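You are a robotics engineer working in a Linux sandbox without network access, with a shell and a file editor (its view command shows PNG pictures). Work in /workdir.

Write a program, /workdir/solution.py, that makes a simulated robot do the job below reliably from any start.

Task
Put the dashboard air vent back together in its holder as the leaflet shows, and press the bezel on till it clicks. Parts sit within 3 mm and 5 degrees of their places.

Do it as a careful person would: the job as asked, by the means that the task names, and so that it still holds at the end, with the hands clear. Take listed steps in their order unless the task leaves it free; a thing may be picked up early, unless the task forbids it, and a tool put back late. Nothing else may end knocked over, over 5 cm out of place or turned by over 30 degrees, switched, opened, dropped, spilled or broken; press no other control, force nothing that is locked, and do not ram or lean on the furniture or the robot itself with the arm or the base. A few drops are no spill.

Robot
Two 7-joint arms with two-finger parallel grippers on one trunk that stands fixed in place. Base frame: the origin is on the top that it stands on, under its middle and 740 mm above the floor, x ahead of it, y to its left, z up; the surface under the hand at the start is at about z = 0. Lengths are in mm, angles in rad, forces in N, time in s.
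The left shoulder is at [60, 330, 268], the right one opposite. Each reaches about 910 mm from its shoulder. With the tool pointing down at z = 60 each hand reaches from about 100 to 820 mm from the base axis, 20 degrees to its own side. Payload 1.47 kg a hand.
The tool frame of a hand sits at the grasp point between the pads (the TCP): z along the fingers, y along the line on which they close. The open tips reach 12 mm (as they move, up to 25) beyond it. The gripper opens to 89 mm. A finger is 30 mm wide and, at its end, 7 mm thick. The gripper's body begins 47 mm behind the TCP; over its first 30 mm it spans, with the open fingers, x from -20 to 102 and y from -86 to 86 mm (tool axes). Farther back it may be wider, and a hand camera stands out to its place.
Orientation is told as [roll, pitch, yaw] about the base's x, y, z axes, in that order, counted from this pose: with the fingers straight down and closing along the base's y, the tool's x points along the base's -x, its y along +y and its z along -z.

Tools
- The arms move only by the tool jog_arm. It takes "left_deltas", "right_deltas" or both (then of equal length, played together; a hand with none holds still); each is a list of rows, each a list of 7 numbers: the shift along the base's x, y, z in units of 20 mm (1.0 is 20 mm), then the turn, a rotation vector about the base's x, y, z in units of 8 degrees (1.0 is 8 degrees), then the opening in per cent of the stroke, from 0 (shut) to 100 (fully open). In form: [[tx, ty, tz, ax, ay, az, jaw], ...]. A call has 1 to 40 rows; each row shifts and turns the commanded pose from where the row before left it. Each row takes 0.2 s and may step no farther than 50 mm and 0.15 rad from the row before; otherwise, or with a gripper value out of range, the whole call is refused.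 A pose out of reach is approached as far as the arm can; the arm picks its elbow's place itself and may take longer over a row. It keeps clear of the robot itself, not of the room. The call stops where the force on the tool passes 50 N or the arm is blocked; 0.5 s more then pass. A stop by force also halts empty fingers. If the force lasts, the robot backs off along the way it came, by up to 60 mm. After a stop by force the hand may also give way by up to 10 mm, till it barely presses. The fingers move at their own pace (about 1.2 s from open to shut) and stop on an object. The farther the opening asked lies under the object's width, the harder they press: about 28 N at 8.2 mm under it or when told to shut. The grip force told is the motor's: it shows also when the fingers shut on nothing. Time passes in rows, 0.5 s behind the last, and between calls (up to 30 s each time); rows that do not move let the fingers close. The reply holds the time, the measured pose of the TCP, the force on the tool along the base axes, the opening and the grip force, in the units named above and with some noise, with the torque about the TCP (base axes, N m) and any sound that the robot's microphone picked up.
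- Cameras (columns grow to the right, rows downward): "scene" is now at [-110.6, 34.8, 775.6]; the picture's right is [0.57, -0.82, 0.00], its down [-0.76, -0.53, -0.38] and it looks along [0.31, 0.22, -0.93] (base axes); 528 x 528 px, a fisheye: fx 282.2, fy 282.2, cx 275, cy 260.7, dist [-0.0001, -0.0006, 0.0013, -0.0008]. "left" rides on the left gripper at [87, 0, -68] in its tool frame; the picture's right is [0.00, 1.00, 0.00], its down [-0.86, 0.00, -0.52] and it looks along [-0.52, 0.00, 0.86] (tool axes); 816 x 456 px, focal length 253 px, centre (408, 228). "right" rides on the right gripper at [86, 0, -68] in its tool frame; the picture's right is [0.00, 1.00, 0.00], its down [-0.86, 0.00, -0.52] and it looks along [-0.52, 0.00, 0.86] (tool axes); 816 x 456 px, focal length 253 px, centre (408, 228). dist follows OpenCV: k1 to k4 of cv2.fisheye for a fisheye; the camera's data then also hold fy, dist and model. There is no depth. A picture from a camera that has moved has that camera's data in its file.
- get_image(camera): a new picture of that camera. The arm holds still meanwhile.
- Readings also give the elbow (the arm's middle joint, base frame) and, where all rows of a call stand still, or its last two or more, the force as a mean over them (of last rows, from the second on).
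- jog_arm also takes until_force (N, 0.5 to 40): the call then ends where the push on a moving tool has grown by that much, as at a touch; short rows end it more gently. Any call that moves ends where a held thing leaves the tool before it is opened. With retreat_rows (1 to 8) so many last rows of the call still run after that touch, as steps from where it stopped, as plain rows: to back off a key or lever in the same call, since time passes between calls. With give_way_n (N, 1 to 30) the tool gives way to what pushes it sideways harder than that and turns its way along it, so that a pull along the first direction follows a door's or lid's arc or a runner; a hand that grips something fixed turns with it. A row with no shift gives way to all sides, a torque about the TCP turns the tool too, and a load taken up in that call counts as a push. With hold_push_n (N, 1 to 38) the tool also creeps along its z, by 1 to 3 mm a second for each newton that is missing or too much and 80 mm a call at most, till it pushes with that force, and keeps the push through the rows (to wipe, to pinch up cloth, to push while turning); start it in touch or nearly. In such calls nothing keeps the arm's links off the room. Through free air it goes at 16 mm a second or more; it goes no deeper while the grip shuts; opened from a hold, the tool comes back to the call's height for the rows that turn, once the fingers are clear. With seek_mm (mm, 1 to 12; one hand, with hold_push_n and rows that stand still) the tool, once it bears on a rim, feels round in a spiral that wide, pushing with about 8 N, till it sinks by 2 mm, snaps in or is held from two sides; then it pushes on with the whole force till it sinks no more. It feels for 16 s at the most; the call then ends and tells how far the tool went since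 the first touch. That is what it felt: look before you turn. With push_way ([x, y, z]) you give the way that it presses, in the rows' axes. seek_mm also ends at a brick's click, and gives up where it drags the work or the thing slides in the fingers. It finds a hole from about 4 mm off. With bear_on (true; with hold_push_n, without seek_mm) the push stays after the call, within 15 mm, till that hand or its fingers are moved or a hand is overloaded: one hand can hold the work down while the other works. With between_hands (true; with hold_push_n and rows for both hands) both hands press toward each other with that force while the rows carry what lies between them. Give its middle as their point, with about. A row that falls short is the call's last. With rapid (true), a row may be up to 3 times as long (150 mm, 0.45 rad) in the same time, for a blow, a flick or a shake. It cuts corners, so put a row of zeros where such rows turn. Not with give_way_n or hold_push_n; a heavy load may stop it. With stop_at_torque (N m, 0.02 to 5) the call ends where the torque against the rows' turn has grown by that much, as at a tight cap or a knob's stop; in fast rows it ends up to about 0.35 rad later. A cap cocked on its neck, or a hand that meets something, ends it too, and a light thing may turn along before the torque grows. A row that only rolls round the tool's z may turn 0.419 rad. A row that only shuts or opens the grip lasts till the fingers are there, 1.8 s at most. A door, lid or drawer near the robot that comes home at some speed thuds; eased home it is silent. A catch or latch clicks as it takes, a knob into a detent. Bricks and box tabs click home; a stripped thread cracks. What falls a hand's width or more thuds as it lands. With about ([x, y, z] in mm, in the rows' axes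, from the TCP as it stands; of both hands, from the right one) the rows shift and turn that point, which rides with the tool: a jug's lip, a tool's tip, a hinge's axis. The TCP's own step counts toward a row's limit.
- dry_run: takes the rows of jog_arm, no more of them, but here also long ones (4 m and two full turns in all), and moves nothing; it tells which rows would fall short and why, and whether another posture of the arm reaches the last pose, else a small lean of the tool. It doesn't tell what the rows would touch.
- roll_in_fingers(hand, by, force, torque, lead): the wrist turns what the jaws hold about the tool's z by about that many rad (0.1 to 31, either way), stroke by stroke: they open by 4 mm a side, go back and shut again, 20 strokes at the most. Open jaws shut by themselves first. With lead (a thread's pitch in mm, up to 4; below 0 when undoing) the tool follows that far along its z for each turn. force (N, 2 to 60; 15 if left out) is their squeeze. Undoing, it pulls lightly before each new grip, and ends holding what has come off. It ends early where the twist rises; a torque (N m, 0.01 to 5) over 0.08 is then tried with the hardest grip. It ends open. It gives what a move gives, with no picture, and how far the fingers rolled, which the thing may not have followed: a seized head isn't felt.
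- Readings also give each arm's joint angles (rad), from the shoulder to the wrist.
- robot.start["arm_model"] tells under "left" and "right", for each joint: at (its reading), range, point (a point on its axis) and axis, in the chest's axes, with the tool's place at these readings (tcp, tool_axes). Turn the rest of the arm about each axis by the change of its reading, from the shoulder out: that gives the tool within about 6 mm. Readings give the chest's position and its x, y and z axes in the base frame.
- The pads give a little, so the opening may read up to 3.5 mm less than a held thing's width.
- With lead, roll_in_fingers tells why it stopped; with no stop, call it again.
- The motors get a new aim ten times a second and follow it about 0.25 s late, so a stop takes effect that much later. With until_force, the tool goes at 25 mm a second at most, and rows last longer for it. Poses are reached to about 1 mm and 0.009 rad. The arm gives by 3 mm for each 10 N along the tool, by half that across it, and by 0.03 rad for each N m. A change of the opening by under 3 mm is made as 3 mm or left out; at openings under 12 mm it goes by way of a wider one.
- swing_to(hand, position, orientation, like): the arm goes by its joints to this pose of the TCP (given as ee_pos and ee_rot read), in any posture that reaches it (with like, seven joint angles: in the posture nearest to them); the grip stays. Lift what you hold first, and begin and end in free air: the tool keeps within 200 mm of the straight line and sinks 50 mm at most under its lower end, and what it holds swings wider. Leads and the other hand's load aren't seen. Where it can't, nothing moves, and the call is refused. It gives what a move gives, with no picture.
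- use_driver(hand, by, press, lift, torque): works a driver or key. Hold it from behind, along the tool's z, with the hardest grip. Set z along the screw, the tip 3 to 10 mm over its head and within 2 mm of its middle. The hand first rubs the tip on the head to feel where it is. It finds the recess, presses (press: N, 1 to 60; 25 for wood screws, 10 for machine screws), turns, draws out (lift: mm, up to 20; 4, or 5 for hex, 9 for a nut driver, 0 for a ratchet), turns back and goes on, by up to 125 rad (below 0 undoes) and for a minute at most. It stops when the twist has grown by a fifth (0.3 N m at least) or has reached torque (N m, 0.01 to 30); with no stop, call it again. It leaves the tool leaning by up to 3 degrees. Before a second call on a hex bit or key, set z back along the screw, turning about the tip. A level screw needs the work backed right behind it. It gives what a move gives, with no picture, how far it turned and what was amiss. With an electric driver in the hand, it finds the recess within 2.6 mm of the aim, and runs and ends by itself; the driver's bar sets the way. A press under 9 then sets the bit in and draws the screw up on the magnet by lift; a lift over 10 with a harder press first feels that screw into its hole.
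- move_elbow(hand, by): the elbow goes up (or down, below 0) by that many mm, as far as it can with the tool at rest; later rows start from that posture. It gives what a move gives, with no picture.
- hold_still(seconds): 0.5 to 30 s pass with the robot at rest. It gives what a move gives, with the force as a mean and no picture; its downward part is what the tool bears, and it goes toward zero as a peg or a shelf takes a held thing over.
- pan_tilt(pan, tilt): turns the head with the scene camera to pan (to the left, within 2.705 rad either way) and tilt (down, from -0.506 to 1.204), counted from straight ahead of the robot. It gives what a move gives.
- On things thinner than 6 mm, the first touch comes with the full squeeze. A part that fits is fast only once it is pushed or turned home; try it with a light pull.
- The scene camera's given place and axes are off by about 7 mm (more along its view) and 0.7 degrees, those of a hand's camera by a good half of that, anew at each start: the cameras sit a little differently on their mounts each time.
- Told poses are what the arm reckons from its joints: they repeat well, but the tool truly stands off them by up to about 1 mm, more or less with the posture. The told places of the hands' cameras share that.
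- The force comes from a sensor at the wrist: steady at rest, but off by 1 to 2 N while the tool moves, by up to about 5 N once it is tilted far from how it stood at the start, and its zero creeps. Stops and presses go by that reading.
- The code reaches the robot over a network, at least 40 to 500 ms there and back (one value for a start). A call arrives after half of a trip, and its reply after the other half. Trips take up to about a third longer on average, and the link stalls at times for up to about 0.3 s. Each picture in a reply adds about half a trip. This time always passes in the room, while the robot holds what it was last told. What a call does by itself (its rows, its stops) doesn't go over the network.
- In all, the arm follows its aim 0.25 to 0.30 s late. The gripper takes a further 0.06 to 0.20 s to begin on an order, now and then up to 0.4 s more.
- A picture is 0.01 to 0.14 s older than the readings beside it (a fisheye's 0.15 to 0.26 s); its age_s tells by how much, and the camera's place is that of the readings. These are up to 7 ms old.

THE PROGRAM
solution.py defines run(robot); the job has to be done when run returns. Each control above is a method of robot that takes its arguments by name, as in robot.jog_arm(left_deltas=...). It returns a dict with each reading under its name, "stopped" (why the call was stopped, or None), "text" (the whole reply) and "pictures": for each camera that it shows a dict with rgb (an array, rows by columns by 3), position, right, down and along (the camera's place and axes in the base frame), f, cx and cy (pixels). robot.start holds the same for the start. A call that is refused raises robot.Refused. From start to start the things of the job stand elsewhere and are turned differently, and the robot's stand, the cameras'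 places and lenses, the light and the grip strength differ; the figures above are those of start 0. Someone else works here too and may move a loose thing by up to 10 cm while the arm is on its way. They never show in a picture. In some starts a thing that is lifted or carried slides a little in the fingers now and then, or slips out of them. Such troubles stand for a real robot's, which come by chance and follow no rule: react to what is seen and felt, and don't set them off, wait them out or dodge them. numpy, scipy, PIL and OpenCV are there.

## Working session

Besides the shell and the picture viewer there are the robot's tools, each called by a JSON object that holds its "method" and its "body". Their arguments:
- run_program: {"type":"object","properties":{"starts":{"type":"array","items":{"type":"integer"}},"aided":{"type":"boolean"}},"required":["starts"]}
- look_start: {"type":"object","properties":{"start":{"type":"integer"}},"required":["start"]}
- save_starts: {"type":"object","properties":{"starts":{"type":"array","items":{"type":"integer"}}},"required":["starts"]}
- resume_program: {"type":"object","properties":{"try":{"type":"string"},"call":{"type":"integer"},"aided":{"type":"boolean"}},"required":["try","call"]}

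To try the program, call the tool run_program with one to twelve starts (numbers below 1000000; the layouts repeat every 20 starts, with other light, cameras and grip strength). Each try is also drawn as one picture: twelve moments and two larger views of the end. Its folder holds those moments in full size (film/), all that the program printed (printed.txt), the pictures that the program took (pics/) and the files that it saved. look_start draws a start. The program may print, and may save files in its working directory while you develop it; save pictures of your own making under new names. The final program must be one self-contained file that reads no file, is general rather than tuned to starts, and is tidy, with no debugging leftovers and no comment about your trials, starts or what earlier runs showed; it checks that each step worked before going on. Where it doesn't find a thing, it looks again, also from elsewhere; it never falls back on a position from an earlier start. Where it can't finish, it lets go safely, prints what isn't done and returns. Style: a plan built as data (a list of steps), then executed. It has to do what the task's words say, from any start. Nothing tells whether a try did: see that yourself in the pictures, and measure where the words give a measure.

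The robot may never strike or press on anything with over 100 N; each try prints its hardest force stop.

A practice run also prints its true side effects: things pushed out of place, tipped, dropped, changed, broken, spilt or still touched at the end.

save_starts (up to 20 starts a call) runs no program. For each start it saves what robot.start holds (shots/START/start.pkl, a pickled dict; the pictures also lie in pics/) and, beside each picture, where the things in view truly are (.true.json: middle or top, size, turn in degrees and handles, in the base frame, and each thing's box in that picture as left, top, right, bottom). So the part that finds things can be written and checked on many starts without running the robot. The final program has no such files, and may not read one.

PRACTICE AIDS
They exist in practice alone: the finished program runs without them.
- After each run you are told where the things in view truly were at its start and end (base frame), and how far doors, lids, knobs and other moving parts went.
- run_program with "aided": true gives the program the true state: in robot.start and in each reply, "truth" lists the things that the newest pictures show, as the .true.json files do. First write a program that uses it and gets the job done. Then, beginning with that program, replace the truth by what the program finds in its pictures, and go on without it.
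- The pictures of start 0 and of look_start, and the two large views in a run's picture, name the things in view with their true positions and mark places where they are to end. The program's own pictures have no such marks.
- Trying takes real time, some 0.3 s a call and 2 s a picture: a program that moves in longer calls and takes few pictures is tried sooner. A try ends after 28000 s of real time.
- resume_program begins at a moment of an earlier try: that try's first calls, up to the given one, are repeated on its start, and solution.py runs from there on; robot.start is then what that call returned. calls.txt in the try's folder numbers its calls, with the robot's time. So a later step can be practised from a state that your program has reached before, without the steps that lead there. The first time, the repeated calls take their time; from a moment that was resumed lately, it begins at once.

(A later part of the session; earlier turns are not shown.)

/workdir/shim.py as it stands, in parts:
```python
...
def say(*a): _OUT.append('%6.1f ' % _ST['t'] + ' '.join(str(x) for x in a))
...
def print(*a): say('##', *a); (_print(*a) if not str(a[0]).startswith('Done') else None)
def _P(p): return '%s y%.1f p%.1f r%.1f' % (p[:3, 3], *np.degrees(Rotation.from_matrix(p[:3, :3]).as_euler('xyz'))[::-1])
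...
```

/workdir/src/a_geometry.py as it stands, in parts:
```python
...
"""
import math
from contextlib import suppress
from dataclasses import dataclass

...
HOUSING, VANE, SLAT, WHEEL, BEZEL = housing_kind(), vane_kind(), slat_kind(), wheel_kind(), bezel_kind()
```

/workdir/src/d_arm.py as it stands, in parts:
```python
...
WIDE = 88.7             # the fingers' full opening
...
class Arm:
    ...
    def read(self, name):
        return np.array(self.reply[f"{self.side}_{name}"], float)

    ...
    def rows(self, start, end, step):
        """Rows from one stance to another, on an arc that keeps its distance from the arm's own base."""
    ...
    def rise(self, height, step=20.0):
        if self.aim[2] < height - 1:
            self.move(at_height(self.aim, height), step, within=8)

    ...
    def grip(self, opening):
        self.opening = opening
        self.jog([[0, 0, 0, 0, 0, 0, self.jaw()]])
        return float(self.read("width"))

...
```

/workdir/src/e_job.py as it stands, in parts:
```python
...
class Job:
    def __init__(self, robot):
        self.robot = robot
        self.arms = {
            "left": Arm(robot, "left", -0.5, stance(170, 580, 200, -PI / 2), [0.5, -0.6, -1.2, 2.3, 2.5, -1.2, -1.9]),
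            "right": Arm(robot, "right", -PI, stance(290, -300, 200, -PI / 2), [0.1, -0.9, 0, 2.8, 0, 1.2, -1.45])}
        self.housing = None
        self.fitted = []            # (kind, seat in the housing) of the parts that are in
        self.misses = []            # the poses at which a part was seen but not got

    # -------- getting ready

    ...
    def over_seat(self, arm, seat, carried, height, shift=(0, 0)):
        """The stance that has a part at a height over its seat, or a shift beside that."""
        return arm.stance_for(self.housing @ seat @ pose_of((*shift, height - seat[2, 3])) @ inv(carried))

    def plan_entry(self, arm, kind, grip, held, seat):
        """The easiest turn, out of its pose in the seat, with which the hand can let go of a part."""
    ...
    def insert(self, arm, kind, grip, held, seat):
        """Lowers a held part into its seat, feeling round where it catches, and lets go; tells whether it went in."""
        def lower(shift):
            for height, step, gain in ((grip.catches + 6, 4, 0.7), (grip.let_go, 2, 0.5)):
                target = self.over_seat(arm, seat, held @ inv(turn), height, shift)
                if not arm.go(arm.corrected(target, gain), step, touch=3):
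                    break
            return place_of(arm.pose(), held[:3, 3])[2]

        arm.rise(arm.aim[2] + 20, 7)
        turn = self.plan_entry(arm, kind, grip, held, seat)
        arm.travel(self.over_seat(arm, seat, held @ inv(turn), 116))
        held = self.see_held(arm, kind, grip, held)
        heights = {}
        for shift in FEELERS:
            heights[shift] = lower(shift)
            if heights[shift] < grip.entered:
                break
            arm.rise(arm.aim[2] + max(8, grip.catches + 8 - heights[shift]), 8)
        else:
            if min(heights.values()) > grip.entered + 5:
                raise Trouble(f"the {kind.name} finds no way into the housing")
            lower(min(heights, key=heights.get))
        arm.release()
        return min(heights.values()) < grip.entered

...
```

```bash
cd /workdir; grep -n "##\|  !\|dry" runs/018_start16/out.txt | cut -c1-190; echo; n=$(grep -n "slipped" runs/018_start16/out.txt | head -1 | cut -d: -f1); sed -n "$((n-6)),$((n+45))p" runs/018_start16/out.txt | cut -c1-220
```

```text
1:  10.5 ## Done: unfold the left arm
3:  12.3 ## Done: find the housing in its holder
18:  74.9 ## Done: lay in vane 1
32: 125.5 ## Done: lay in vane 2
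40: 170.1     ! call 103 stopped in row 3 (left hand): the held thing left the tool; the commanded pose is now the measured one
41: 170.1 ## Trying again, as the part slipped out of the fingers
42: 170.8     ! call 104 stopped in row 1 (left hand): the held thing left the tool; the commanded pose is now the measured one
43: 170.8 ## Trying again, as the left hand met something on its way
70: 238.3 ## Done: lay in slat 1
98: 310.9 ## Done: lay in slat 2
116: 363.2 ## Done: lay in slat 3
134: 416.4 ## Done: lay in slat 4
152: 469.4 ## Done: lay in slat 5
170: 521.8 ## Done: lay in slat 6
184: 571.4 ## Done: lay in the thumb wheel
197: 621.5 ## Done: lay the bezel on, its small window over the wheel
199: 637.0     ! call 391 heard: snap
200: 639.6 ## Done: press the bezel on till it clicks
201: 644.4 ## Done: take the hands clear

 158.6   detect 25 slat [201.4 530.8  19. ] y89.7 p0.0 r0.0 s0.89 | true [200.0, 532.0, 15.0] y-90.0 t0
 158.6   examine [24, 25] slat [201.2 532.3  19. ] y89.7 p0.0 r0.0 s0.79 | true [200.0, 532.0, 15.0] y-90.0 t0
 165.1   fit pick [26] slat moved [-0.7  0.4  0. ] [200.9 531.6  19. ] y90.0 p0.0 r0.0 s0.81 | true [200.0, 532.0, 15.0] y-90.0 t0
 167.3     feel ok [201.4 531.9  40.5] ypr [-90.   -0.1   0.1] err [1.9 0.6 0.1] F [0.4 0.3 0. ]
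 168.5     grip call 102 0 -> 3.2 q [ 0.9 -0.6 -1.6  2.6  2.1 -0.8 -1.4]
 170.1     ! call 103 stopped in row 3 (left hand): the held thing left the tool; the commanded pose is now the measured one
 170.1 ## Trying again, as the part slipped out of the fingers
 170.8     ! call 104 stopped in row 1 (left hand): the held thing left the tool; the commanded pose is now the measured one
 170.8 ## Trying again, as the left hand met something on its way
 177.4   fit see_housing [27, 28] housing moved [0.1 0.3 0. ] [201.  249.5   0. ] y-90.2 p0.0 r0.0 s0.75 | true [199.0, 250.0, 51.0] y-90.0 t0
 177.4   examine [27, 28] slat [201.5 210.2  81.9] y4.5 p-7.2 r53.3 s0.47 | true [201.0, 448.0, 15.0] y-90.0 t0
 177.4   detect 28 slat [156.5 308.3  84. ] y-24.9 p0.0 r90.0 s0.39; [152.4 260.4  84. ] y173.9 p0.0 r90.0 s0.38 | true [156.0, 448.0, 15.0] y-90.0 t0
 177.4   examine [27, 28] slat [154.5 308.4  84. ] y-21.8 p0.0 r90.0 s0.26 | true [156.0, 448.0, 15.0] y-90.0 t0
 177.4   examine [27, 28] slat [152.6 260.5  84. ] y173.8 p0.0 r90.0 s0.26 | true [156.0, 448.0, 15.0] y-90.0 t0
 177.4   detect 28 slat [156.1 318.7  61. ] y125.9 p0.0 r90.0 s0.43; [121.5 259.   61. ] y-8.2 p0.0 r90.0 s0.37; [143.4 247.8  74. ] y164.3 p0.0 r0.0 s0.36 | true [156.0, 448.0, 15.0] y-90.0 t0
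 177.4   examine [27, 28] slat [170.9 311.5  64.2] y140.4 p-13.6 r105.5 s0.32 | true [156.0, 448.0, 15.0] y-90.0 t0
 177.4   examine [27, 28] slat [121.5 259.1  61. ] y-7.7 p0.0 r90.0 s0.22 | true [156.0, 448.0, 15.0] y-90.0 t0
 177.4   examine [27, 28] slat [156.1 242.1  83.4] y156.7 p-7.0 r11.2 s0.27 | true [156.0, 448.0, 15.0] y-90.0 t0
 192.1   detect 29 slat [203.2 534.2  19. ] y89.8 p0.0 r0.0 s0.97; [202.6 447.3  19. ] y89.4 p0.0 r0.0 s0.93; [248.3 531.6  19. ] y89.9 p0.0 r0.0 s0.83; [158.1 532.3  19. ] y89.7 p0.0 r0.0 s0.76 | true [202.0, 534.0, 15.
 199.9   detect 31 slat [202.7 532.6  19. ] y89.8 p0.0 r0.0 s0.91 | true [202.0, 534.0, 15.0] y-90.0 t0
 199.9   examine [30, 31] slat [202.6 534.2  19. ] y89.9 p0.0 r0.0 s0.80 | true [202.0, 534.0, 15.0] y-90.0 t0
 206.5   fit pick [32] slat moved [-0.3  0.1  0. ] [202.5 533.8  19. ] y89.9 p0.0 r0.0 s0.78 | true [202.0, 534.0, 15.0] y-90.0 t0
 208.7     feel ok [202.6 533.1  40.7] ypr [-89.8  -0.3  -0.1] err [ 0.3 -1.4  0.1] F [ 0.5 -0.2 -0.4]
 209.9     grip call 122 0 -> 3.2 q [ 1.  -0.6 -1.6  2.6  2.2 -0.7 -1.5]
 217.3   fit see_held [33] slat moved [-0. -1.  0.] [201.  209.9 115.8] y-0.0 p0.1 r-14.7 s0.55 | true [201.0, 209.0, 112.0] y180.0 t15
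 217.3   fit see_housing [33] housing moved [0.1 0.1 0. ] [201.1 249.3   0. ] y-90.2 p0.0 r0.0 s0.78 | true [199.0, 250.0, 51.0] y-90.0 t0
 219.1     feel ok [199.8 217.8 124.1] ypr [-180.4   -0.1   14.8] err [-0.2 -1.4  0.1] F [ 0.7  0.1 -0.2]
 220.8     feel STOP [200.2 217.6 117.1] ypr [-180.4   -0.1   14.7] err [ 0.  -1.5 18.4] F [0.4 0.  0.1]
 222.6     feel ok [201.2 218.7 124.1] ypr [-180.4   -0.1   14.8] err [-0.1  0.2  0.3] F [ 0.3  0.2 -0.4]
 224.4     feel STOP [201.2 219.  116.6] ypr [-180.    -0.1   14.8] err [-0.1  0.8 18. ] F [ 0.6  0.  -0.2]
 226.2     feel ok [199.1 217.8 123.7] ypr [-180.5    0.4   15.1] err [ 0.2 -0.6  0.3] F [ 0.6  0.  -0.2]
 229.4     feel ok [199.2 218.1  98.6] ypr [-180.5    0.3   15.1] err [ 0.4 -0.5  0. ] F [ 0.6  0.1 -0.4]
 230.7     grip call 137 7.7 -> 7.6 q [ 1.5 -0.7 -0.8  2.9  2.6 -0.7 -2. ]
 238.3   fit see_housing [34, 35] housing moved [ 0.4 -0.1  0. ] [201.  248.9   0. ] y-90.2 p0.0 r0.0 s0.71 | true [199.0, 249.0, 51.0] y-90.0 t0
 238.3   examine [34, 35] slat [201.6 211.2  74. ] y-0.2 p0.0 r0.0 s0.79 | true [200.0, 211.0, 70.0] y180.0 t0
 238.3 ## Done: lay in slat 1
 245.1   detect 36 slat [203.3 447.1  19. ] y89.5 p0.0 r0.0 s0.94; [249.1 531.6  19. ] y89.4 p0.0 r0.0 s0.84; [159.  532.6  19. ] y89.4 p0.0 r0.0 s0.77; [248.2 446.7  19. ] y89.2 p0.0 r0.0 s0.76 | true [202.0, 448.0, 15.
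 252.0   detect 38 slat [203.2 448.   19. ] y89.5 p0.0 r0.0 s0.87 | true [202.0, 448.0, 15.0] y-90.0 t0
 252.0   examine [37, 38] slat [203.  448.2  19. ] y89.5 p0.0 r0.0 s0.87 | true [202.0, 448.0, 15.0] y-90.0 t0
 258.4   fit pick [39] slat moved [-0.6  0.   0. ] [203.  447.5  19. ] y89.5 p0.0 r0.0 s0.77 | true [202.0, 448.0, 15.0] y-90.0 t0
 260.6     feel ok [202.7 446.7  41. ] ypr [-90.6  -0.1   0.2] err [ 0.1 -0.4  1.1] F [ 0.6  0.  -0.2]
 262.0     grip call 156 0 -> 3.2 q [ 0.7 -0.2 -1.2  2.8  2.7 -0.5 -1.7]
 269.0   fit see_held [40] slat moved [ 0.  -0.5  0. ] [201.5 315.6 116.3] y-0.2 p-0.1 r14.7 s0.66 | true [202.0, 317.0, 113.0] y180.0 t16
 269.0   fit see_housing [40] housing moved [ 0.3 -0.9  0. ] [200.1 248.6   0. ] y-90.2 p0.0 r0.0 s0.77 | true [199.0, 249.0, 51.0] y-90.0 t0
 270.8     feel ok [199.7 310.9 124.4] ypr [-180.2    0.1  -14.7] err [ 0.4 -0.2  0.3] F [ 0.4  0.2 -0.3]
 272.7     feel STOP [199.5 310.1 116.6] ypr [-180.2    0.1  -14.7] err [ 0.3 -0.9 17.4] F [ 0.6 -0.1 -0.4]
 274.5     feel ok [200.7 310.7 124.6] ypr [-180.2    0.1  -14.7] err [-0.2  0.2  0.6] F [ 0.8  0.1 -0.5]
 276.3     feel STOP [201.3 310.7 116.2] ypr [-180.2    0.1  -14.7] err [ 0.6 -0.1 17.1] F [ 0.6 -0.2 -0.2]
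 278.1     feel ok [198.8 311.2 124.5] ypr [-180.2   -0.3  -15. ] err [-0.3  0.8  0.3] F [ 0.7  0.2 -0.6]
 280.9     feel STOP [197.3 310.6 108. ] ypr [-180.2   -0.3  -15. ] err [-1.1  0.   8.8] F [ 1.5  0.4 -0.2]
 282.9     feel ok [200.1 312.  123.8] ypr [-180.2    0.3  -15.1] err [ 0.5  0.1 -0.4] F [ 0.7  0.2 -0.3]
 284.5     feel STOP [200.4 311.9 117.4] ypr [-180.2    0.4  -15.1] err [ 0.7 -0.3 17.8] F [0.4 0.1 0.4]
```

```bash
cd /workdir && for s in 10 19 15; do echo == $s; grep "Trying\|  !\|dry" runs/018_start$s/out.txt | cut -c1-170; grep -c "feel STOP" runs/018_start$s/out.txt; done; ls src; diff <(cat src/[a-z]_*.py shim.py) solution.py && echo same
```

```text
== 10
 267.8     ! call 137 stopped in row 1 (left hand): the held thing left the tool; the commanded pose is now the measured one
 267.8 ## Trying again, as the part slipped out of the fingers
 527.9     dry left hand would fall short: row 2, 3, 4, 5 (row 2: the arm would meet the robot's body; short by 16.0 mm and 0.0 rad; no clear posture reaches the last pos
 527.9     dry left hand would fall short: row 2, 3, 4, 5 (row 2: the arm would meet the robot's body; short by 23.0 mm and 0.035 rad; no clear posture reaches the last p
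 527.9     dry left hand would fall short: row 3, 4, 5 (row 3: the arm would meet the robot's body; short by 17.0 mm and 0.0 rad; no clear posture reaches the last pose f
 527.9     dry left hand would fall short: row 3, 4, 5, 6 (row 3: the arm would meet the robot's body; short by 28.0 mm and 0.087 rad; no clear posture reaches the last p
 527.9     dry left hand would fall short: row 5, 6 (row 5: the arm would meet the robot's body; short by 24.0 mm and 0.0 rad; no clear posture reaches the last pose from
 665.5     ! call 346 stopped in row 4 (right hand): the held thing left the tool; the commanded pose is now the measured one
 665.5 ## Trying again, as the part slipped out of the fingers
 713.9     ! call 368 stopped in row 5 (right hand): the held thing left the tool; the commanded pose is now the measured one
 713.9 ## Trying again, as the part slipped out of the fingers
 801.3     ! call 410 heard: snap
10
== 19
 541.3     ! call 326 heard: snap
6
== 15
 549.2     ! call 320 heard: snap
3
a_geometry.py
b_vision.py
c_find.py
d_arm.py
e_job.py
same
```

```bash
cd /workdir && n=$(grep -n "slipped" runs/018_start10/out.txt | sed -n 2p | cut -d: -f1); sed -n "$((n-6)),\$p" runs/018_start10/out.txt | cut -c1-200 | grep -v "detect" | head -50
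cat > st.py <<'EOF'
import sys,re,glob
for f in sorted(sum((glob.glob('runs/%s_start*/out.txt'%a) for a in sys.argv[1:]),[])):
    out=[];n=0;on=False
    for l in open(f):
        if 'fit see_held' in l or 'fit insert' in l: on=True;n=0;k=l.split()[4][0]
        elif on and 'feel' in l: n+=1
        elif on and ('grip call' in l or '##' in l): on=False; out.append(k+str(n//2))
    t=open(f).read()
    print(f.split('/')[1],' '.join(out),'| retries',t.count('Trying'),'| calib',re.findall(r'calibrate (\d) ',t))
EOF
python3 st.py 016 018
```

```text
 647.7   examine [79, 80] bezel [ 301.3 -112.    11. ] y103.2 p0.0 r0.0 s0.65 | true [300.0, -113.0, 11.0] y-77.0 t0
 656.9   fit pick [81] bezel moved [-0.6  0.1  0. ] [ 301.3 -112.6   11. ] y103.2 p0.0 r0.0 s0.67 | true [300.0, -113.0, 11.0] y-77.0 t0
 660.0     feel STOP [ 301.4 -112.2   30.3] ypr [-76.9   0.1   0.1] err [-0.3  0.4  1.5] F [0.1 0.6 0.6]
 662.0     grip call 343 0 -> 60.0 q [-0.3 -0.1  1.1  2.8  0.1  0.4 -1.2]
 665.5     ! call 346 stopped in row 4 (right hand): the held thing left the tool; the commanded pose is now the measured one
 665.5 ## Trying again, as the part slipped out of the fingers
 673.0   examine [82, 83] bezel [253.1 156.   77.6] y-90.5 p1.7 r3.6 s0.43 | true [301.0, -112.0, 11.0] y-76.0 t0
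 673.0   examine [82, 83] bezel [244.5 141.6  66. ] y-90.1 p0.0 r0.0 s0.37 | true [301.0, -112.0, 11.0] y-76.0 t0
 696.7   examine [85, 86] bezel [ 301.7 -111.    11. ] y-76.3 p0.0 r0.0 s0.73 | true [301.0, -112.0, 11.0] y-76.0 t0
 705.3   fit pick [87] bezel moved [ 0.8 -0.4  0. ] [ 301.6 -111.9   11. ] y-76.3 p0.0 r0.0 s0.72 | true [301.0, -112.0, 11.0] y-76.0 t0
 708.2     feel ok [ 302.  -112.    30.3] ypr [-76.1  -0.2   0.4] err [0.6 0.2 1.7] F [-0.3  0.3  3.5]
 710.2     grip call 365 0 -> 60.0 q [ 0.2 -0.   0.5  2.8  0.   0.4 -1.1]
 713.9     ! call 368 stopped in row 5 (right hand): the held thing left the tool; the commanded pose is now the measured one
 713.9 ## Trying again, as the part slipped out of the fingers
 720.6   examine [88, 89] bezel [251.4 150.4  85. ] y-90.3 p0.0 r0.0 s0.33 | true [303.0, -111.0, 11.0] y-75.0 t0
 720.6   examine [88, 89] bezel [248.8 147.7  66. ] y90.1 p0.0 r0.0 s0.37 | true [303.0, -111.0, 11.0] y-75.0 t0
 742.1   examine [91, 92] bezel [ 303.6 -109.8   11. ] y-74.6 p0.0 r0.0 s0.73 | true [303.0, -111.0, 11.0] y-75.0 t0
 751.0   fit pick [93] bezel moved [ 0.7 -0.2  0. ] [ 303.5 -110.5   11. ] y-74.7 p0.0 r0.0 s0.75 | true [303.0, -111.0, 11.0] y-75.0 t0
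 754.3     feel STOP [ 303.6 -110.3   31.1] ypr [-74.6  -0.2   0.1] err [0.1 0.6 2.5] F [-0.5  0.5  2.4]
 756.5     grip call 386 0 -> 60.0 q [ 0.2 -0.   0.5  2.8  0.   0.4 -1.1]
 764.1   fit see_held [94] bezel moved [-0.4 -0.1 -3.4] [249.3 151.4 112.6] y-89.5 p0.1 r-0.6 s0.64 | true [250.0, 151.0, 114.0] y-90.0 t1
 764.1   fit see_housing [94] housing moved [-0.1  0.2  0. ] [249.4 151.5   0. ] y-89.9 p0.0 r0.0 s0.87 | true [249.0, 150.0, 51.0] y-90.0 t0
 766.3     feel ok [249.5 151.3 124.2] ypr [-90.4   0.1  -0.3] err [ 0.2 -0.2 -0.3] F [0.  0.7 0. ]
 769.3     feel STOP [249.7 151.3 108.1] ypr [-90.4   0.2  -0.2] err [ 0.3 -0.   2.9] F [0.  0.1 0.8]
 770.5     grip call 395 69.2 -> 69.2 q [ 0.6  0.4  0.7  2.  -0.3  0.8 -0.2]
 779.2   examine [95, 96] bezel [249.8 151.5  85. ] y-90.0 p0.0 r0.0 s0.76 | true [250.0, 151.0, 85.0] y-90.0 t0
 779.2 ## Done: lay the bezel on, its small window over the wheel
 787.7     feel STOP [248.7 152.  104.7] ypr [-148.     0.    -0.1] err [-1.3  0.5  6.3] F [0.2 0.2 1.1]
 801.3     ! call 410 heard: snap
 804.7 ## Done: press the bezel on till it clicks
 809.0 ## Done: take the hands clear
 809.0 END [(' slat', [249.0, 132.0, 70.0], 0), (' slat', [249.0, 112.0, 70.0], 0), (' slat', [249.0, 195.0, 70.0], 0), (' slat', [249.0, 174.0, 70.0], 0), (' slat', [249.0, 216.0, 70.0], 0), (' slat'
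016_start10 v1 v1 s1 s1 s2 s2 s2 s2 t1 b1 | retries 3 | calib ['4', '4']
016_start16 v1 v1 s3 s3 s3 s3 s7 s5 t1 b1 | retries 14 | calib ['4', '3']
016_start2 v1 v1 s1 s1 s1 s2 s1 s2 t3 b1 | retries 0 | calib ['4', '4']
016_start3 v1 v1 s2 s1 s2 s1 s1 s2 t1 b1 | retries 8 | calib ['4', '4']
018_start10 v1 v1 s2 s2 s2 s1 s2 s2 t1 b1 | retries 3 | calib ['4', '4']
018_start15 v1 v1 s1 s1 s1 s1 s1 s1 t1 b1 | retries 0 | calib ['4', '4']
018_start16 v1 v1 s3 s8 s3 s3 s3 s3 t1 b1 | retries 2 | calib ['4', '4']
018_start19 v1 v1 s1 s3 s1 s1 s1 s1 t1 b1 | retries 0 | calib ['4', '4']
```

```bash
cd /workdir && cat exp_drop.py; cat d2.py | head -40
```

```text
# ======== drop experiment (development)
def _things(name): return [t for t in _ST['truth'] if name in t['name']]
def _drops(job):
    rng = np.random.default_rng(int(abs(job.robot.start['right_ee_pos'][0] * 1000 + job.robot.start['left_ee_pos'][1] * 77)) % 100000)
    known = {}
    def note():
        for t in _ST['truth']:
            if t['name'] in ('silver slat', 'white vane', 'red thumb wheel', 'black bezel'): known[(t['name'], tuple(t['centre']))] = t
    for side, kinds in (('right', [(VANE, 'vane'), (WHEEL, 'wheel'), (BEZEL, 'bezel')]), ('left', [(SLAT, 'slat')])):
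        arm = job.take_turn(side)
        dx, dy = PART_LOOKOUTS[side][0]
        look = stance(job.housing[0, 3] + dx, job.housing[1, 3] + dy, 200, -PI / 2)
        arm.travel(look, WIDE); arm.look()
        todo = [(k, t) for k, n in kinds for t in _things(n)]
        for kind, t in todo:
            c = np.array(t['centre'], float); yaw = nearest(math.radians(t['yaw']) + (PI / 2 if kind is WHEEL else 0), EASY_YAW, PI)
            try:
                arm.travel(stance(c[0], c[1], c[2] + kind.depth + 27, yaw), kind.opening - (2 if kind is BEZEL else 0))
                if not arm.go(arm.corrected(stance(c[0], c[1], c[2] + kind.depth, yaw)), 5, touch=4) and kind is not BEZEL: say('blocked', t['name']); continue
                w = arm.grip(0)
                if abs(w - kind.width) > 1.5: arm.grip(kind.opening); say('missed'); continue
                a = arm.aim.copy(); b = a.copy(); b[2] += 20; c2 = a.copy(); c2[2] = CARRY
                d = stance(*job.housing[:2, 3], CARRY, nearest(yaw_of(job.housing) + (PI / 2 if kind in (SLAT, WHEEL) else 0), EASY_YAW - 0.3, PI))
                up = arm.rows(a, b, 7) + arm.rows(b, c2, 20); over = arm.rows(c2, d, 40)
                if rng.random() < 0.55: k = rng.integers(3, len(up) + 1); rows = up[:k]; tail = up[k:k + 2]
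                else: k = rng.integers(0, len(over) + 1); arm.jog(up); rows = over[:k]; tail = over[k:k + 2]
                o = 100 * (kind.width + 14) / WIDE
                rows = rows + [r[:6] + [o] for r in tail] + [[0] * 6 + [o]] * 4
                arm.opening = kind.width + 14
                arm.jog(rows); arm.aim = arm.state(arm.aim[3] if len(rows) < 3 else (a[3] + d[3]) / 2 if arm.read('ee_pos')[2] > 140 else a[3])
                say('dropped', t['name'], t['centre'], 'hand', arm.aim[:3], arm.reply['stopped'])
                arm.rise(LOOK); arm.travel(np.r_[arm.aim[:2], LOOK + 30, arm.aim[3:]], WIDE); arm.look()
            except Trouble as e: say('trouble', e)
        for dx, dy in PART_LOOKOUTS[side][:3]:
            spot = job.housing[:2, 3] + (dx, dy) - arm.base
            spot = arm.base + spot * max(1, 190 / np.linalg.norm(spot))
            arm.travel(stance(*spot, 200, -PI / 2), WIDE); arm.look()
            if (dx, dy) == PART_LOOKOUTS[side][0]: seen = [t for k, n in kinds for t in _things(n)]
            else: seen += [t for k, n in kinds for t in _things(n) if all(np.linalg.norm(np.array(t['centre']) - u['centre']) > 3 for u in seen)]
        for t in seen:
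            say('REST', t['name'], t['centre'], 'yaw', t['yaw'], 'tilt', t['tilt'], t['foot_top_z'])
            for turn in (0, -PI / 2):
                spot = stance(t['centre'][0], t['centre'][1], LOOK, nearest(math.radians(t['yaw']) + turn, EASY_YAW, PI))
                try:
                    if arm.reaches(spot): arm.travel(spot); arm.look()
                except Trouble as e: say('trouble', e)
PLAN[2:] = [Step('drops', _drops)]
"""datasets from shim logs"""
import numpy as np,cv2,time,math,glob,pickle,os
from pg import tile,save
np.set_printoptions(precision=2,suppress=True,linewidth=200)
for f in sorted(glob.glob('/workdir/src/[a-c]_*.py')): exec(compile(open(f).read(),f,'exec'))
def load(run):
    L=pickle.load(open(f'/workdir/runs/{run}/log.pkl','rb'))
    P=[p for p in sorted(glob.glob(f'/workdir/runs/{run}/pics/*.png'),key=lambda p:int(os.path.basename(p).split('_')[0])) if not os.path.basename(p).startswith('000')]
    assert len(P)==len(L),(len(P),len(L))
    for k,(l,p) in enumerate(zip(L,P)): l['file']=p; l['id']=k; l['run']=run
    return L
def mk(l):
    T=l['told']; pic=dict(rgb=cv2.imread(l['file'])[...,::-1],right=T[:3,0],down=T[:3,1],along=T[:3,2],position=T[:3,3],f=l['focal'],cx=l['centre'][0]+.5,cy=l['centre'][1]+.5)
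    v=View(pic,l['mount'],l['hand_pose'],l['opening']); v.id=l['id']; return v
def show(v,items,sc=2,crop=25,gam=0.7,at=None):
    im=cv2.resize(((v.rgb/255.)**gam*255).astype(np.uint8),None,fx=sc,fy=sc,interpolation=cv2.INTER_CUBIC); Q=[]
    for shape,pose in items:
        pts,n=v.edges(shape,pose); q=np.round((v.pixels(place_of(pose,pts))+.5)*sc-.5).astype(int); Q.append(q)
        for a in q: im[a[1]:a[1]+1+(sc>3),a[0]:a[0]+1+(sc>3)]=(0,255,0)
    q=np.concatenate(Q) if Q else []
    if at is not None: q=np.round(v.pixels(np.array([at],float))*sc).astype(int)
    if crop and len(q): a=np.maximum(q.min(0)-crop,0); b=q.max(0)+crop; im=im[a[1]:b[1],a[0]:b[0]]
    return im[::-1,::-1]
def over(L,names=('slat','vane','wheel','bezel')):
    """pictures taken right over a thing"""
    out=[]
    for l in L:
        if abs(l['hand_pose'][2,3]-135)>5 or not l['truth']: continue
        for t in l['truth']:
            if any(n in t['name'] for n in names) and np.hypot(*(np.array(t['centre'][:2])-l['hand_pose'][:2,3]))<4: out.append((l,t)); break
    return out
```

```bash
cd /workdir && python3 - <<'EOF'
def sub(path, old, new):
    s = open(path).read()
    assert s.count(old) == 1, (path, old)
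    open(path, 'w').write(s.replace(old, new))
E = 'src/e_job.py'
sub(E, '''        arm.rise(arm.aim[2] + 20, 7)
        turn = self.plan_entry(arm, kind, grip, held, seat)
''', '''        turn = self.plan_entry(arm, kind, grip, held, seat)
        arm.rise(arm.aim[2] + 20, 7)
''')
sub(E, '''                target = self.over_seat(arm, seat, held @ inv(turn), height, shift)
''', '''                target = self.over_seat(arm, seat, held @ inv(turn), height, self.bias[grip] + shift)
''')
sub(E, '''            if heights[shift] < grip.entered:
                break
''', '''            if heights[shift] < grip.entered:
                self.bias[grip] += 0.7 * np.array(shift)
                break
''')
sub(E, '''        self.misses = []            # the poses at which a part was seen but not got
''', '''        self.misses = []            # the poses at which a part was seen but not got
        self.bias = defaultdict(lambda: np.zeros(2))        # by grip: how far beside the aim parts have gone in
''')
sub('src/a_geometry.py', 'import math\n', 'import math\nfrom collections import defaultdict\n')
EOF
cat > inj.py <<'EOF'


# ======== drop injection (development)
_INJ = dict(left=None, n={}, rng=None, p=0.75)
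_pick, _jog = Job.pick, Arm.jog
def _pick2(s, arm, kind, sighting):
    say('  PICK', kind.name, 'rest', kind.rests.index(sighting.rest), _P(sighting.pose))
    held = _pick(s, arm, kind, sighting)
    if _INJ['rng'] is None: _INJ['rng'] = np.random.default_rng(int(s.robot.start['pictures']['scene']['rgb'].sum()) % 100000)
    rng, key = _INJ['rng'], len(s.fitted)
    _INJ['left'] = None
    if sighting.rest is kind.rests[0] and _INJ['n'].get(key, 0) < 1 and rng.random() < _INJ['p']:
        _INJ['n'][key] = 1
        _INJ['left'] = int(rng.integers(4, 8) if kind is WHEEL or rng.random() < 0.5 else rng.integers(8, 17))
    return held
def _jog2(s, rows, **k):
    left = _INJ['left']
    if not s.load or left is None or k: return _jog(s, rows, **k)
    if left > len(rows):
        _INJ['left'] -= len(rows); return _jog(s, rows, **k)
    _INJ['left'] = None
    o = 100 * (s.load + 12) / WIDE
    _jog(s, rows[:left] + [r[:6] + [o] for r in rows[left:left + 2]] + [[0] * 6 + [o]] * 4)
    say('  INJECTED drop at', s.read('ee_pos'))
    _jog(s, [[0] * 7])
Job.pick, Arm.jog = _pick2, _jog2
EOF
./build.sh shim.py inj.py
```

```text
1120 solution.py
```

{"method": "run_program", "body": {"starts": [1,5,19,8], "aided": true}}

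```text
start 1: the program ran to its end; ended at 684 s after 281 calls; force stops 0; side effects: none; picture: runs/019_start1/film.png
truly, at the start (base frame, mm): silver slat middle [205.0, 432.0, 15.0], turned -90.0 degrees; silver slat middle [250.0, 432.0, 15.0], turned -90.0 degrees; silver slat middle [295.0, 432.0, 15.0], turned -90.0 degrees; silver slat middle [205.0, 348.0, 15.0], turned -90.0 degrees; silver slat middle [250.0, 348.0, 15.0], turned -90.0 degrees; silver slat middle [295.0, 348.0, 15.0], turned -90.0 degrees; white vane middle [186.0, -81.0, 15.0], turned -87.0 degrees; white vane middle [226.0, -79.0, 15.0], turned -87.0 degrees; red thumb wheel middle [214.0, -197.0, 22.0], turned -87.0 degrees; black bezel middle [301.0, -108.0, 11.0], turned -87.0 degrees; vent housing middle [250.0, 150.0, 51.0], turned -90.0 degrees; air vent leaflet middle [537.0, 152.0, 133.0], turned -97.0 degrees; vent holder middle [250.0, 150.0, 19.0], turned -90.0 degrees; grey parts tray middle [255.0, -111.0, 7.0], turned -87.0 degrees
truly, at the end (base frame, mm): silver slat middle [205.0, 432.0, 15.0], turned -90.0 degrees; silver slat middle [250.0, 432.0, 15.0], turned -90.0 degrees; silver slat middle [295.0, 432.0, 15.0], turned -90.0 degrees; silver slat middle [205.0, 348.0, 15.0], turned -90.0 degrees; silver slat middle [250.0, 348.0, 15.0], turned -90.0 degrees; silver slat middle [295.0, 348.0, 15.0], turned -90.0 degrees; white vane middle [261.0, 165.0, 46.0], turned -90.0 degrees; white vane middle [258.0, -101.0, 6.0], turned -88.0 degrees; red thumb wheel middle [236.0, -57.0, 18.0], turned 97.0 degrees; black bezel middle [301.0, -112.0, 11.0], turned -87.0 degrees; grey parts tray middle [260.0, -140.0, 7.0], turned -87.0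 degrees; blue parts tray middle [250.0, 390.0, 6.0], turned -90.0 degrees; teal towel middle [503.0, -395.0, 20.0], its own corners [[523.0, -391.0, 1.0], [573.0, -454.0, 1.0], [517.0, -434.0, 51.0], [436.0, -300.0, 1.0]], 29% lying open
Trying again, as the part slipped out of the fingers
Trying again, as the fingers did not get round the vane
Trying again, as the fingers did not get round the vane
Trying again, as the fingers did not close on the vane
Trying again, as the part slipped out of the fingers
Trying again, as the fingers did not close on the vane
Trying again, as the fingers did not close on the vane
Trying again, as the part slipped out of the fingers
Trying again, as the fingers did not get round the vane
Trying again, as the fingers did not close on the vane
Trying again, as the fingers did not get round the vane
Trying again, as the fingers did not get round the vane
Stopped, as the vane would not go in. Not done: lay in vane 2; lay in slat 1; lay in slat 2; lay in slat 3; lay in slat 4; lay in slat 5; lay in slat 6; lay in the thumb wheel; lay the bezel on, its small window over the wheel; press the bezel on till it clicks; take the hands clear

start 5: the program ran to its end; ended at 744 s after 345 calls; force stops 0; side effects: none; picture: runs/019_start5/film.png
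truly, at the start (base frame, mm): silver slat middle [205.0, 432.0, 15.0], turned -90.0 degrees; silver slat middle [250.0, 432.0, 15.0], turned -90.0 degrees; silver slat middle [295.0, 432.0, 15.0], turned -90.0 degrees; silver slat middle [205.0, 348.0, 15.0], turned -90.0 degrees; silver slat middle [250.0, 348.0, 15.0], turned -90.0 degrees; silver slat middle [295.0, 348.0, 15.0], turned -90.0 degrees; white vane middle [187.0, -78.0, 15.0], turned -89.0 degrees; white vane middle [227.0, -78.0, 15.0], turned -89.0 degrees; red thumb wheel middle [210.0, -196.0, 22.0], turned -89.0 degrees; black bezel middle [302.0, -111.0, 11.0], turned -89.0 degrees; air vent leaflet middle [545.0, 240.0, 133.0], turned -88.0 degrees; vent housing middle [250.0, 150.0, 51.0], turned -90.0 degrees; garage door section middle [826.0, 39.0, 427.0], turned to -0.0 degrees (shut 0.0, open 95.0); grey parts tray middle [256.0, -111.0, 7.0], turned -89.0 degrees; vent holder middle [250.0, 150.0, 19.0], turned -90.0 degrees
truly, at the end (base frame, mm): silver slat middle [205.0, 432.0, 15.0], turned -90.0 degrees; silver slat middle [250.0, 432.0, 15.0], turned -90.0 degrees; silver slat middle [295.0, 432.0, 15.0], turned -90.0 degrees; silver slat middle [205.0, 348.0, 15.0], turned -90.0 degrees; silver slat middle [250.0, 348.0, 15.0], turned -90.0 degrees; silver slat middle [295.0, 348.0, 15.0], turned -90.0 degrees; white vane middle [148.0, -81.0, 2.0], turned -90.0 degrees; white vane middle [260.0, 166.0, 46.0], turned -90.0 degrees; red thumb wheel middle [210.0, -196.0, 22.0], turned -90.0 degrees; black bezel middle [302.0, -111.0, 11.0], turned -90.0 degrees; grey parts tray middle [257.0, -112.0, 7.0], turned -90.0 degrees; blue parts tray middle [250.0, 390.0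, 6.0], turned -90.0 degrees; teal towel middle [503.0, -395.0, 20.0], its own corners [[523.0, -391.0, 1.0], [573.0, -454.0, 1.0], [517.0, -434.0, 51.0], [436.0, -300.0, 1.0]], 29% lying open
truly, parts that move: garage door section turns from 0 (shut) to 95 (open) degrees: -0 at the start, -0 to -0 on the way, -0 at the end
Trying again, as the part slipped out of the fingers
Trying again, as the fingers did not get round the vane
Trying again, as the fingers did not close on the vane
Trying again, as the fingers did not get round the vane
Trying again, as the part slipped out of the fingers
Trying again, as the vane is no longer where it was seen
Trying again, as the fingers did not get round the vane
Trying again, as the fingers did not close on the vane
Trying again, as the fingers did not close on the vane
Trying again, as the fingers did not close on the vane
Trying again, as the fingers did not close on the vane
Trying again, as the fingers did not close on the vane
Trying again, as the right hand sees no vane that it can take
Stopped, as the vane would not go in. Not done: lay in vane 2; lay in slat 1; lay in slat 2; lay in slat 3; lay in slat 4; lay in slat 5; lay in slat 6; lay in the thumb wheel; lay the bezel on, its small window over the wheel; press the bezel on till it clicks; take the hands clear

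start 19: the program ran to its end; ended at 1141 s after 597 calls; force stops 0; side effects: none; picture: runs/019_start19/film.png
truly, at the start (base frame, mm): silver slat middle [149.0, 543.0, 15.0], turned -95.0 degrees; silver slat middle [194.0, 539.0, 15.0], turned -95.0 degrees; silver slat middle [239.0, 535.0, 15.0], turned -95.0 degrees; silver slat middle [143.0, 459.0, 15.0], turned -95.0 degrees; silver slat middle [188.0, 455.0, 15.0], turned -95.0 degrees; silver slat middle [233.0, 452.0, 15.0], turned -95.0 degrees; white vane middle [137.0, 24.0, 15.0], turned -90.0 degrees; white vane middle [177.0, 24.0, 15.0], turned -90.0 degrees; red thumb wheel middle [159.0, -94.0, 22.0], turned -90.0 degrees; black bezel middle [251.0, -10.0, 11.0], turned -90.0 degrees; air vent leaflet middle [485.0, 321.0, 133.0], turned -81.0 degrees; grey parts tray middle [205.0, -10.0, 7.0], turned -90.0 degrees; vent housing middle [200.0, 250.0, 51.0], turned -90.0 degrees; garage door section middle [776.0, 139.0, 427.0], turned to -0.0 degrees (shut 0.0, open 95.0); blue parts tray middle [191.0, 497.0, 6.0], turned -95.0 degrees; vent holder middle [200.0, 250.0, 19.0], turned -90.0 degrees
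truly, at the end (base frame, mm): silver slat middle [360.0, 318.0, 2.0], turned -163.0 degrees; silver slat middle [201.0, 317.0, 70.0], turned 180.0 degrees; silver slat middle [322.0, 242.0, 2.0], turned 137.0 degrees; white vane middle [212.0, 265.0, 46.0], turned -90.0 degrees; red thumb wheel middle [159.0, -94.0, 22.0], turned -90.0 degrees; black bezel middle [250.0, -9.0, 11.0], turned -90.0 degrees; blue parts tray middle [191.0, 494.0, 6.0], turned -94.0 degrees; teal towel middle [454.0, -295.0, 20.0], its own corners [[473.0, -291.0, 1.0], [524.0, -354.0, 1.0], [467.0, -334.0, 51.0], [387.0, -200.0, 1.0]], 29% lying open; grey parts tray middle [205.0, -10.0, 7.0], turned -90.0 degrees; vent housing middle [201.0, 250.0, 51.0], turned -90.0 degrees; vent holder middle [200.0, 250.0, 19.0], turned -90.0 degrees; air vent leaflet middle [485.0, 321.0, 133.0], turned -81.0 degrees
truly, parts that move: garage door section turns from 0 (shut) to 95 (open) degrees: -0 at the start, -0 to -0 on the way, -0 at the end
Trying again, as the part slipped out of the fingers
Trying again, as the part slipped out of the fingers
Trying again, as the part slipped out of the fingers
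Trying again, as the part slipped out of the fingers
Trying again, as the part slipped out of the fingers
Trying again, as the fingers did not get round the slat
Trying again, as the fingers did not get round the slat
Trying again, as the fingers did not get round the slat
Trying again, as the fingers did not close on the slat
Trying again, as the fingers did not close on the slat
Trying again, as the fingers did not get round the slat
Trying again, as the fingers did not get round the slat
Trying again, as the fingers did not close on the slat
Trying again, as the left hand sees no slat that it can take
Trying again, as the fingers did not close on the slat
Trying again, as the fingers did not close on the slat
Trying again, as the fingers did not get round the slat
Stopped, as the slat would not go in. Not done: lay in slat 4; lay in slat 5; lay in slat 6; lay in the thumb wheel; lay the bezel on, its small window over the wheel; press the bezel on till it clicks; take the hands clear

start 8: the program ran to its end; ended at 1520 s after 787 calls; force stops 0; side effects: none; picture: runs/019_start8/film.png
truly, at the start (base frame, mm): silver slat middle [198.0, 426.0, 15.0], turned -84.0 degrees; silver slat middle [243.0, 430.0, 15.0], turned -84.0 degrees; silver slat middle [288.0, 435.0, 15.0], turned -84.0 degrees; silver slat middle [206.0, 342.0, 15.0], turned -84.0 degrees; silver slat middle [251.0, 347.0, 15.0], turned -84.0 degrees; silver slat middle [296.0, 351.0, 15.0], turned -84.0 degrees; white vane middle [187.0, -76.0, 15.0], turned -90.0 degrees; white vane middle [227.0, -76.0, 15.0], turned -90.0 degrees; red thumb wheel middle [209.0, -194.0, 22.0], turned -90.0 degrees; black bezel middle [293.0, -120.0, 11.0], turned -103.0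 degrees; air vent leaflet middle [531.0, 150.0, 133.0], turned -97.0 degrees; vent housing middle [250.0, 150.0, 51.0], turned -90.0 degrees; grey parts tray middle [255.0, -110.0, 7.0], turned -90.0 degrees; vent holder middle [250.0, 150.0, 19.0], turned -90.0 degrees; garage door section middle [826.0, 39.0, 427.0], turned to -0.0 degrees (shut 0.0, open 95.0)
truly, at the end (base frame, mm): silver slat middle [251.0, 113.0, 70.0], turned 180.0 degrees; silver slat middle [247.0, 185.0, 22.0], turned -83.0 degrees; silver slat middle [251.0, 218.0, 70.0], turned -180.0 degrees; silver slat middle [251.0, 134.0, 70.0], turned 180.0 degrees; silver slat middle [236.0, 337.0, 6.0], turned -105.0 degrees; silver slat middle [251.0, 197.0, 70.0], turned 180.0 degrees; white vane middle [261.0, 166.0, 46.0], turned -90.0 degrees; white vane middle [219.0, 28.0, 2.0], turned -11.0 degrees; red thumb wheel middle [209.0, -194.0, 22.0], turned -90.0 degrees; black bezel middle [293.0, -120.0, 11.0], turned -103.0 degrees; grey parts tray middle [255.0, -110.0, 7.0], turned -90.0 degrees; blue parts tray middle [246.0, 388.0, 6.0], turned -85.0 degrees; teal towel middle [503.0, -395.0, 20.0], its own corners [[523.0, -391.0, 1.0], [573.0, -454.0, 1.0], [517.0, -434.0, 51.0], [436.0, -300.0, 1.0]], 29% lying open
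truly, parts that move: garage door section turns from 0 (shut) to 95 (open) degrees: -0 at the start, -0 to -0 on the way, -0 at the end
Trying again, as the part slipped out of the fingers
Trying again, as the part slipped out of the fingers
Trying again, as the fingers did not close on the vane
Trying again, as the fingers did not close on the vane
Trying again, as the right hand met something on its way
Trying again, as the right hand met something on its way
Trying again, as the fingers did not close on the vane
Trying again, as the fingers did not close on the vane
Trying again, as the right hand sees no vane that it can take
Trying again, as the fingers did not close on the vane
Trying again, as the part slipped out of the fingers
Trying again, as the part slipped out of the fingers
Trying again, as the left hand cannot reach the part
Trying again, as the left hand cannot reach the part
Trying again, as the left hand cannot reach the part
Trying again, as the fingers did not get round the slat
Trying again, as the left hand cannot get to [261. -50. 200.]
Trying again, as the left hand cannot get to [261. -50. 200.]
Trying again, as the left hand cannot get to [261. -50. 200.]
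Trying again, as the left hand cannot get to [261. -50. 200.]
Trying again, as the left hand cannot get to [261. -50. 200.]
Trying again, as the left hand cannot get to [261. -50. 200.]
Trying again, as the left hand cannot get to [261. -50. 200.]
Trying again, as the left hand cannot get to [261. -50. 200.]
Stopped, as the slat would not go in. Not done: lay in slat 5; lay in slat 6; lay in the thumb wheel; lay the bezel on, its small window over the wheel; press the bezel on till it clicks; take the hands clear
```

```bash
cd /workdir; grep -v "detect\|see_housing" runs/019_start5/out.txt | awk '/examine/{ if ($0 ~ /s0\.[0-4]/ || $0 ~ /s0\.5[0-7]/) next} {print}' | cut -c1-185 | sed -n '4,75p'
```

```text
  42.4   examine [6, 7] vane [187.9 -77.5  19. ] y90.8 p0.0 r0.0 s0.94 | true [187.0, -78.0, 15.0] y-89.0 t0
  42.4   PICK vane rest 0 [187.9 -77.5  19. ] y90.8 p0.0 r0.0
  50.6   fit pick [8] vane moved [-0.8 -0.2  0. ] [188.2 -78.3  19. ] y90.7 p0.0 r0.0 s0.75 | true [187.0, -78.0, 15.0] y-89.0 t0
  52.8     feel ok [188.3 -78.3  40.4] ypr [-89.4   0.    0.2] err [ 0.4  0.2 -0. ] F [-0.2 -0.4  0.1]
  54.0     grip call 32 0 -> 3.3 q [ 0.4 -0.3  0.8  2.9  0.4  0.5 -0.8]
  57.5     ! call 35 heard: thud
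  57.5   INJECTED drop at [187.9 -78.  148.4]
  58.7 ## Trying again, as the part slipped out of the fingers
  91.4   examine [12, 13] vane [228.2 -77.4  19. ] y90.7 p0.0 r0.0 s0.92 | true [227.0, -78.0, 15.0] y-89.0 t0
  91.4   PICK vane rest 0 [228.2 -77.4  19. ] y90.7 p0.0 r0.0
  98.7   fit pick [14] vane moved [-0.  -0.2  0. ] [228.4 -77.5  19. ] y90.8 p0.0 r0.0 s0.78 | true [227.0, -78.0, 15.0] y-89.0 t0
 100.9     feel ok [228.1 -77.2  40.2] ypr [-89.3   0.   -0.1] err [0.5 0.3 0.4] F [0.3 0.3 0.2]
 102.3     grip call 54 0 -> 3.3 q [ 0.3 -0.2  0.8  2.8  0.3  0.5 -0.8]
 109.7   fit see_held [15] vane moved [ 0.1 -0.7  0. ] [262.9 165.2 117. ] y90.3 p-0.2 r-14.7 s0.85 | true [262.0, 165.0, 113.0] y-90.0 t15
 111.6     feel ok [256.7 165.3 123.8] ypr [-90.2   0.2  14.7] err [ 0.4 -0.1  1.1] F [0.5 0.2 0.3]
 115.1     feel ok [256.2 165.4  95.5] ypr [-90.4   0.2  14.7] err [-0.   0.1  0.7] F [0.  0.2 0.6]
 116.4     grip call 63 7.7 -> 8.1 q [ 0.5  0.5  0.9  2.  -0.8  0.9  0.3]
 124.5   examine [16, 17] vane [262.2 165.6  50. ] y-90.2 p0.0 r0.0 s0.96 | true [261.0, 165.0, 46.0] y-90.0 t0
 124.5 ## Done: lay in vane 1
 144.4   examine [19, 20] vane [144.6 -79.9   2.9] y-89.8 p0.4 r86.6 s0.98 | true [148.0, -81.0, 2.0] y-90.0 t86
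 144.4   PICK vane rest 1 [144.6 -79.9   2.9] y-89.8 p0.4 r86.6
 152.6   fit pick [21] vane moved [-0.2 -0.  -0.1] [144.7 -79.6   2.9] y-89.8 p0.4 r86.6 s0.87 | true [148.0, -81.0, 2.0] y-90.0 t86
 154.5     feel STOP [148.4 -79.7  37.3] ypr [-89.8   0.2   0.4] err [ 0.1 -0.3 14.1] F [-0.3  0.   1.4]
 154.5 ## Trying again, as the fingers did not get round the vane
 185.9   examine [25, 26] vane [241.1   2.8  19. ] y0.7 p0.0 r0.0 s0.60 | true [148.0, -81.0, 2.0] y-90.0 t86
 185.9   PICK vane rest 0 [241.1   2.8  19. ] y0.7 p0.0 r0.0
 193.7   fit pick [27] vane moved [ 3.9 -0.3  0. ] [245.    2.5  19. ] y0.7 p0.0 r0.0 s0.45 | true [148.0, -81.0, 2.0] y-90.0 t86
 195.9     feel ok [245.4   2.1  40. ] ypr [-179.4   -0.2    0.1] err [-0.1 -1.3 -0.4] F [0.  0.5 0.6]
 197.0     grip call 101 0 -> 0.0 q [-0.1  0.2  1.1  2.6 -0.4  0.5  1.3]
 198.2     grip call 102 13 -> 12.9 q [-0.1  0.2  1.1  2.6 -0.4  0.5  1.3]
 198.2 ## Trying again, as the fingers did not close on the vane
 232.7   examine [31, 32] vane [144.3 -80.    2.4] y-89.8 p0.3 r85.9 s0.98 | true [148.0, -81.0, 2.0] y-90.0 t86
 232.7   PICK vane rest 1 [144.3 -80.    2.4] y-89.8 p0.3 r85.9
 241.0   fit pick [33] vane moved [ 0.2 -0.  -0.1] [144.4 -80.2   2.4] y-89.8 p0.3 r85.9 s0.90 | true [148.0, -81.0, 2.0] y-90.0 t86
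 242.8     feel STOP [148.6 -79.4  37.4] ypr [-89.8   0.3   0. ] err [ 0.   0.8 15. ] F [-0.2  0.3  1.7]
 242.8 ## Trying again, as the fingers did not get round the vane
 280.2   examine [38, 39] vane [167.1 -65.4  13.1] y90.7 p0.8 r3.7 s0.81 | true [148.0, -81.0, 2.0] y-90.0 t86
 280.2   PICK vane rest 0 [167.1 -65.4  13.1] y90.7 p0.8 r3.7
 288.0   fit pick [40] vane moved [1.4 0.7 0. ] [166.3 -64.   13.2] y90.5 p0.8 r3.7 s0.70 | true [148.0, -81.0, 2.0] y-90.0 t86
 290.2     feel ok [165.6 -63.2  34.6] ypr [-89.2  -0.9   0.1] err [-1.  -0.4  0.1] F [0.4 0.6 0.2]
 291.6     grip call 141 0 -> 2.7 q [ 0.5 -0.2  0.8  2.9  0.3  0.4 -0.6]
 292.8     ! call 143 stopped in row 3 (right hand): the held thing left the tool; the commanded pose is now the measured one
 292.8 ## Trying again, as the part slipped out of the fingers
 327.3   examine [44, 45] vane [144.4 -80.    2.7] y-89.8 p0.2 r86.5 s0.99 | true [148.0, -81.0, 2.0] y-90.0 t86
 334.4   examine [46, 47] vane [ 281.3 -223.4   13.3] y0.2 p-0.2 r-14.0 s0.79 | true [148.0, -81.0, 2.0] y-90.0 t86
 334.4   PICK vane rest 0 [ 281.3 -223.4   13.3] y0.2 p-0.2 r-14.0
 342.2   fit pick [48] vane moved [ 1.4  0.4 -0. ] [ 282.8 -223.    13.2] y1.7 p0.2 r-14.0 s0.38 | true [148.0, -81.0, 2.0] y-90.0 t86
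 342.2 ## Trying again, as the vane is no longer where it was seen
 381.6   examine [52, 53] vane [144.6 -80.1   2.5] y-89.9 p0.3 r86.0 s0.97 | true [148.0, -81.0, 2.0] y-90.0 t86
 392.0   examine [54, 55] vane [144.6 -80.    3. ] y-89.8 p0.4 r86.8 s0.99 | true [148.0, -81.0, 2.0] y-90.0 t86
 421.2   examine [62, 63] vane [ 346.  -150.6   11.1] y90.3 p0.3 r5.5 s0.85 | true [148.0, -81.0, 2.0] y-90.0 t86
 421.2   PICK vane rest 0 [ 346.  -150.6   11.1] y90.3 p0.3 r5.5
 428.8   fit pick [64] vane moved [0.8 0.3 0. ] [ 345.7 -149.8   11.1] y90.2 p0.3 r5.5 s0.67 | true [148.0, -81.0, 2.0] y-90.0 t86
 430.9     feel STOP [ 345.7 -148.8   43.4] ypr [-89.9  -0.1   0.1] err [-0.8  1.  10.3] F [0.6 0.7 1.8]
 430.9 ## Trying again, as the fingers did not get round the vane
 482.2   examine [74, 75] vane [ 283.1 -222.5   19. ] y0.2 p0.0 r0.0 s0.69 | true [148.0, -81.0, 2.0] y-90.0 t86
 482.2   PICK vane rest 0 [ 283.1 -222.5   19. ] y0.2 p0.0 r0.0
 489.6   fit pick [76] vane moved [-0.5 -2.2  0. ] [ 282.7 -224.7   19. ] y0.3 p0.0 r0.0 s0.65 | true [148.0, -81.0, 2.0] y-90.0 t86
 491.8     feel ok [ 283.3 -224.5   40.6] ypr [-179.7    0.1    0. ] err [ 0.3 -0.4 -0.7] F [0.3 1.6 0.8]
 493.0     grip call 232 0 -> 0.0 q [-0.2 -0.4  0.8  3.   0.7  0.5 -0. ]
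 494.2     grip call 233 13 -> 12.9 q [-0.2 -0.4  0.8  3.   0.7  0.5 -0. ]
 494.2 ## Trying again, as the fingers did not close on the vane
 501.6   examine [77, 78] vane [281.4 150.7  64.3] y89.9 p-0.6 r12.4 s0.73 | true [261.0, 165.0, 46.0] y-90.0 t0
 501.6   PICK vane rest 0 [281.4 150.7  64.3] y89.9 p-0.6 r12.4
 512.5   fit pick [79] vane moved [ 0.8  3.2 -0. ] [278.3 151.5  65. ] y90.0 p-0.6 r12.4 s0.71 | true [261.0, 165.0, 46.0] y-90.0 t0
 514.6     feel ok [273.1 150.7  85.4] ypr [-90.1   0.8  14.8] err [ 0.1 -1.1 -1.1] F [0.4 1.1 0.9]
 515.8     grip call 244 0 -> 7.5 q [-1.1 -0.5  2.3  2.1  0.2  0.6 -0.5]
 517.2     grip call 245 13 -> 13.2 q [-1.1 -0.5  2.3  2.1  0.2  0.6 -0.5]
 517.2 ## Trying again, as the fingers did not close on the vane
 523.7   examine [80, 81] vane [281.  150.8  64.9] y89.9 p-0.7 r12.2 s0.72 | true [261.0, 165.0, 46.0] y-90.0 t0
 523.7   PICK vane rest 0 [281.  150.8  64.9] y89.9 p-0.7 r12.2
 535.2   fit pick [82] vane moved [ 0.9  3.1 -0. ] [278.  151.7  65.6] y89.9 p-0.7 r12.2 s0.67 | true [261.0, 165.0, 46.0] y-90.0 t0
```

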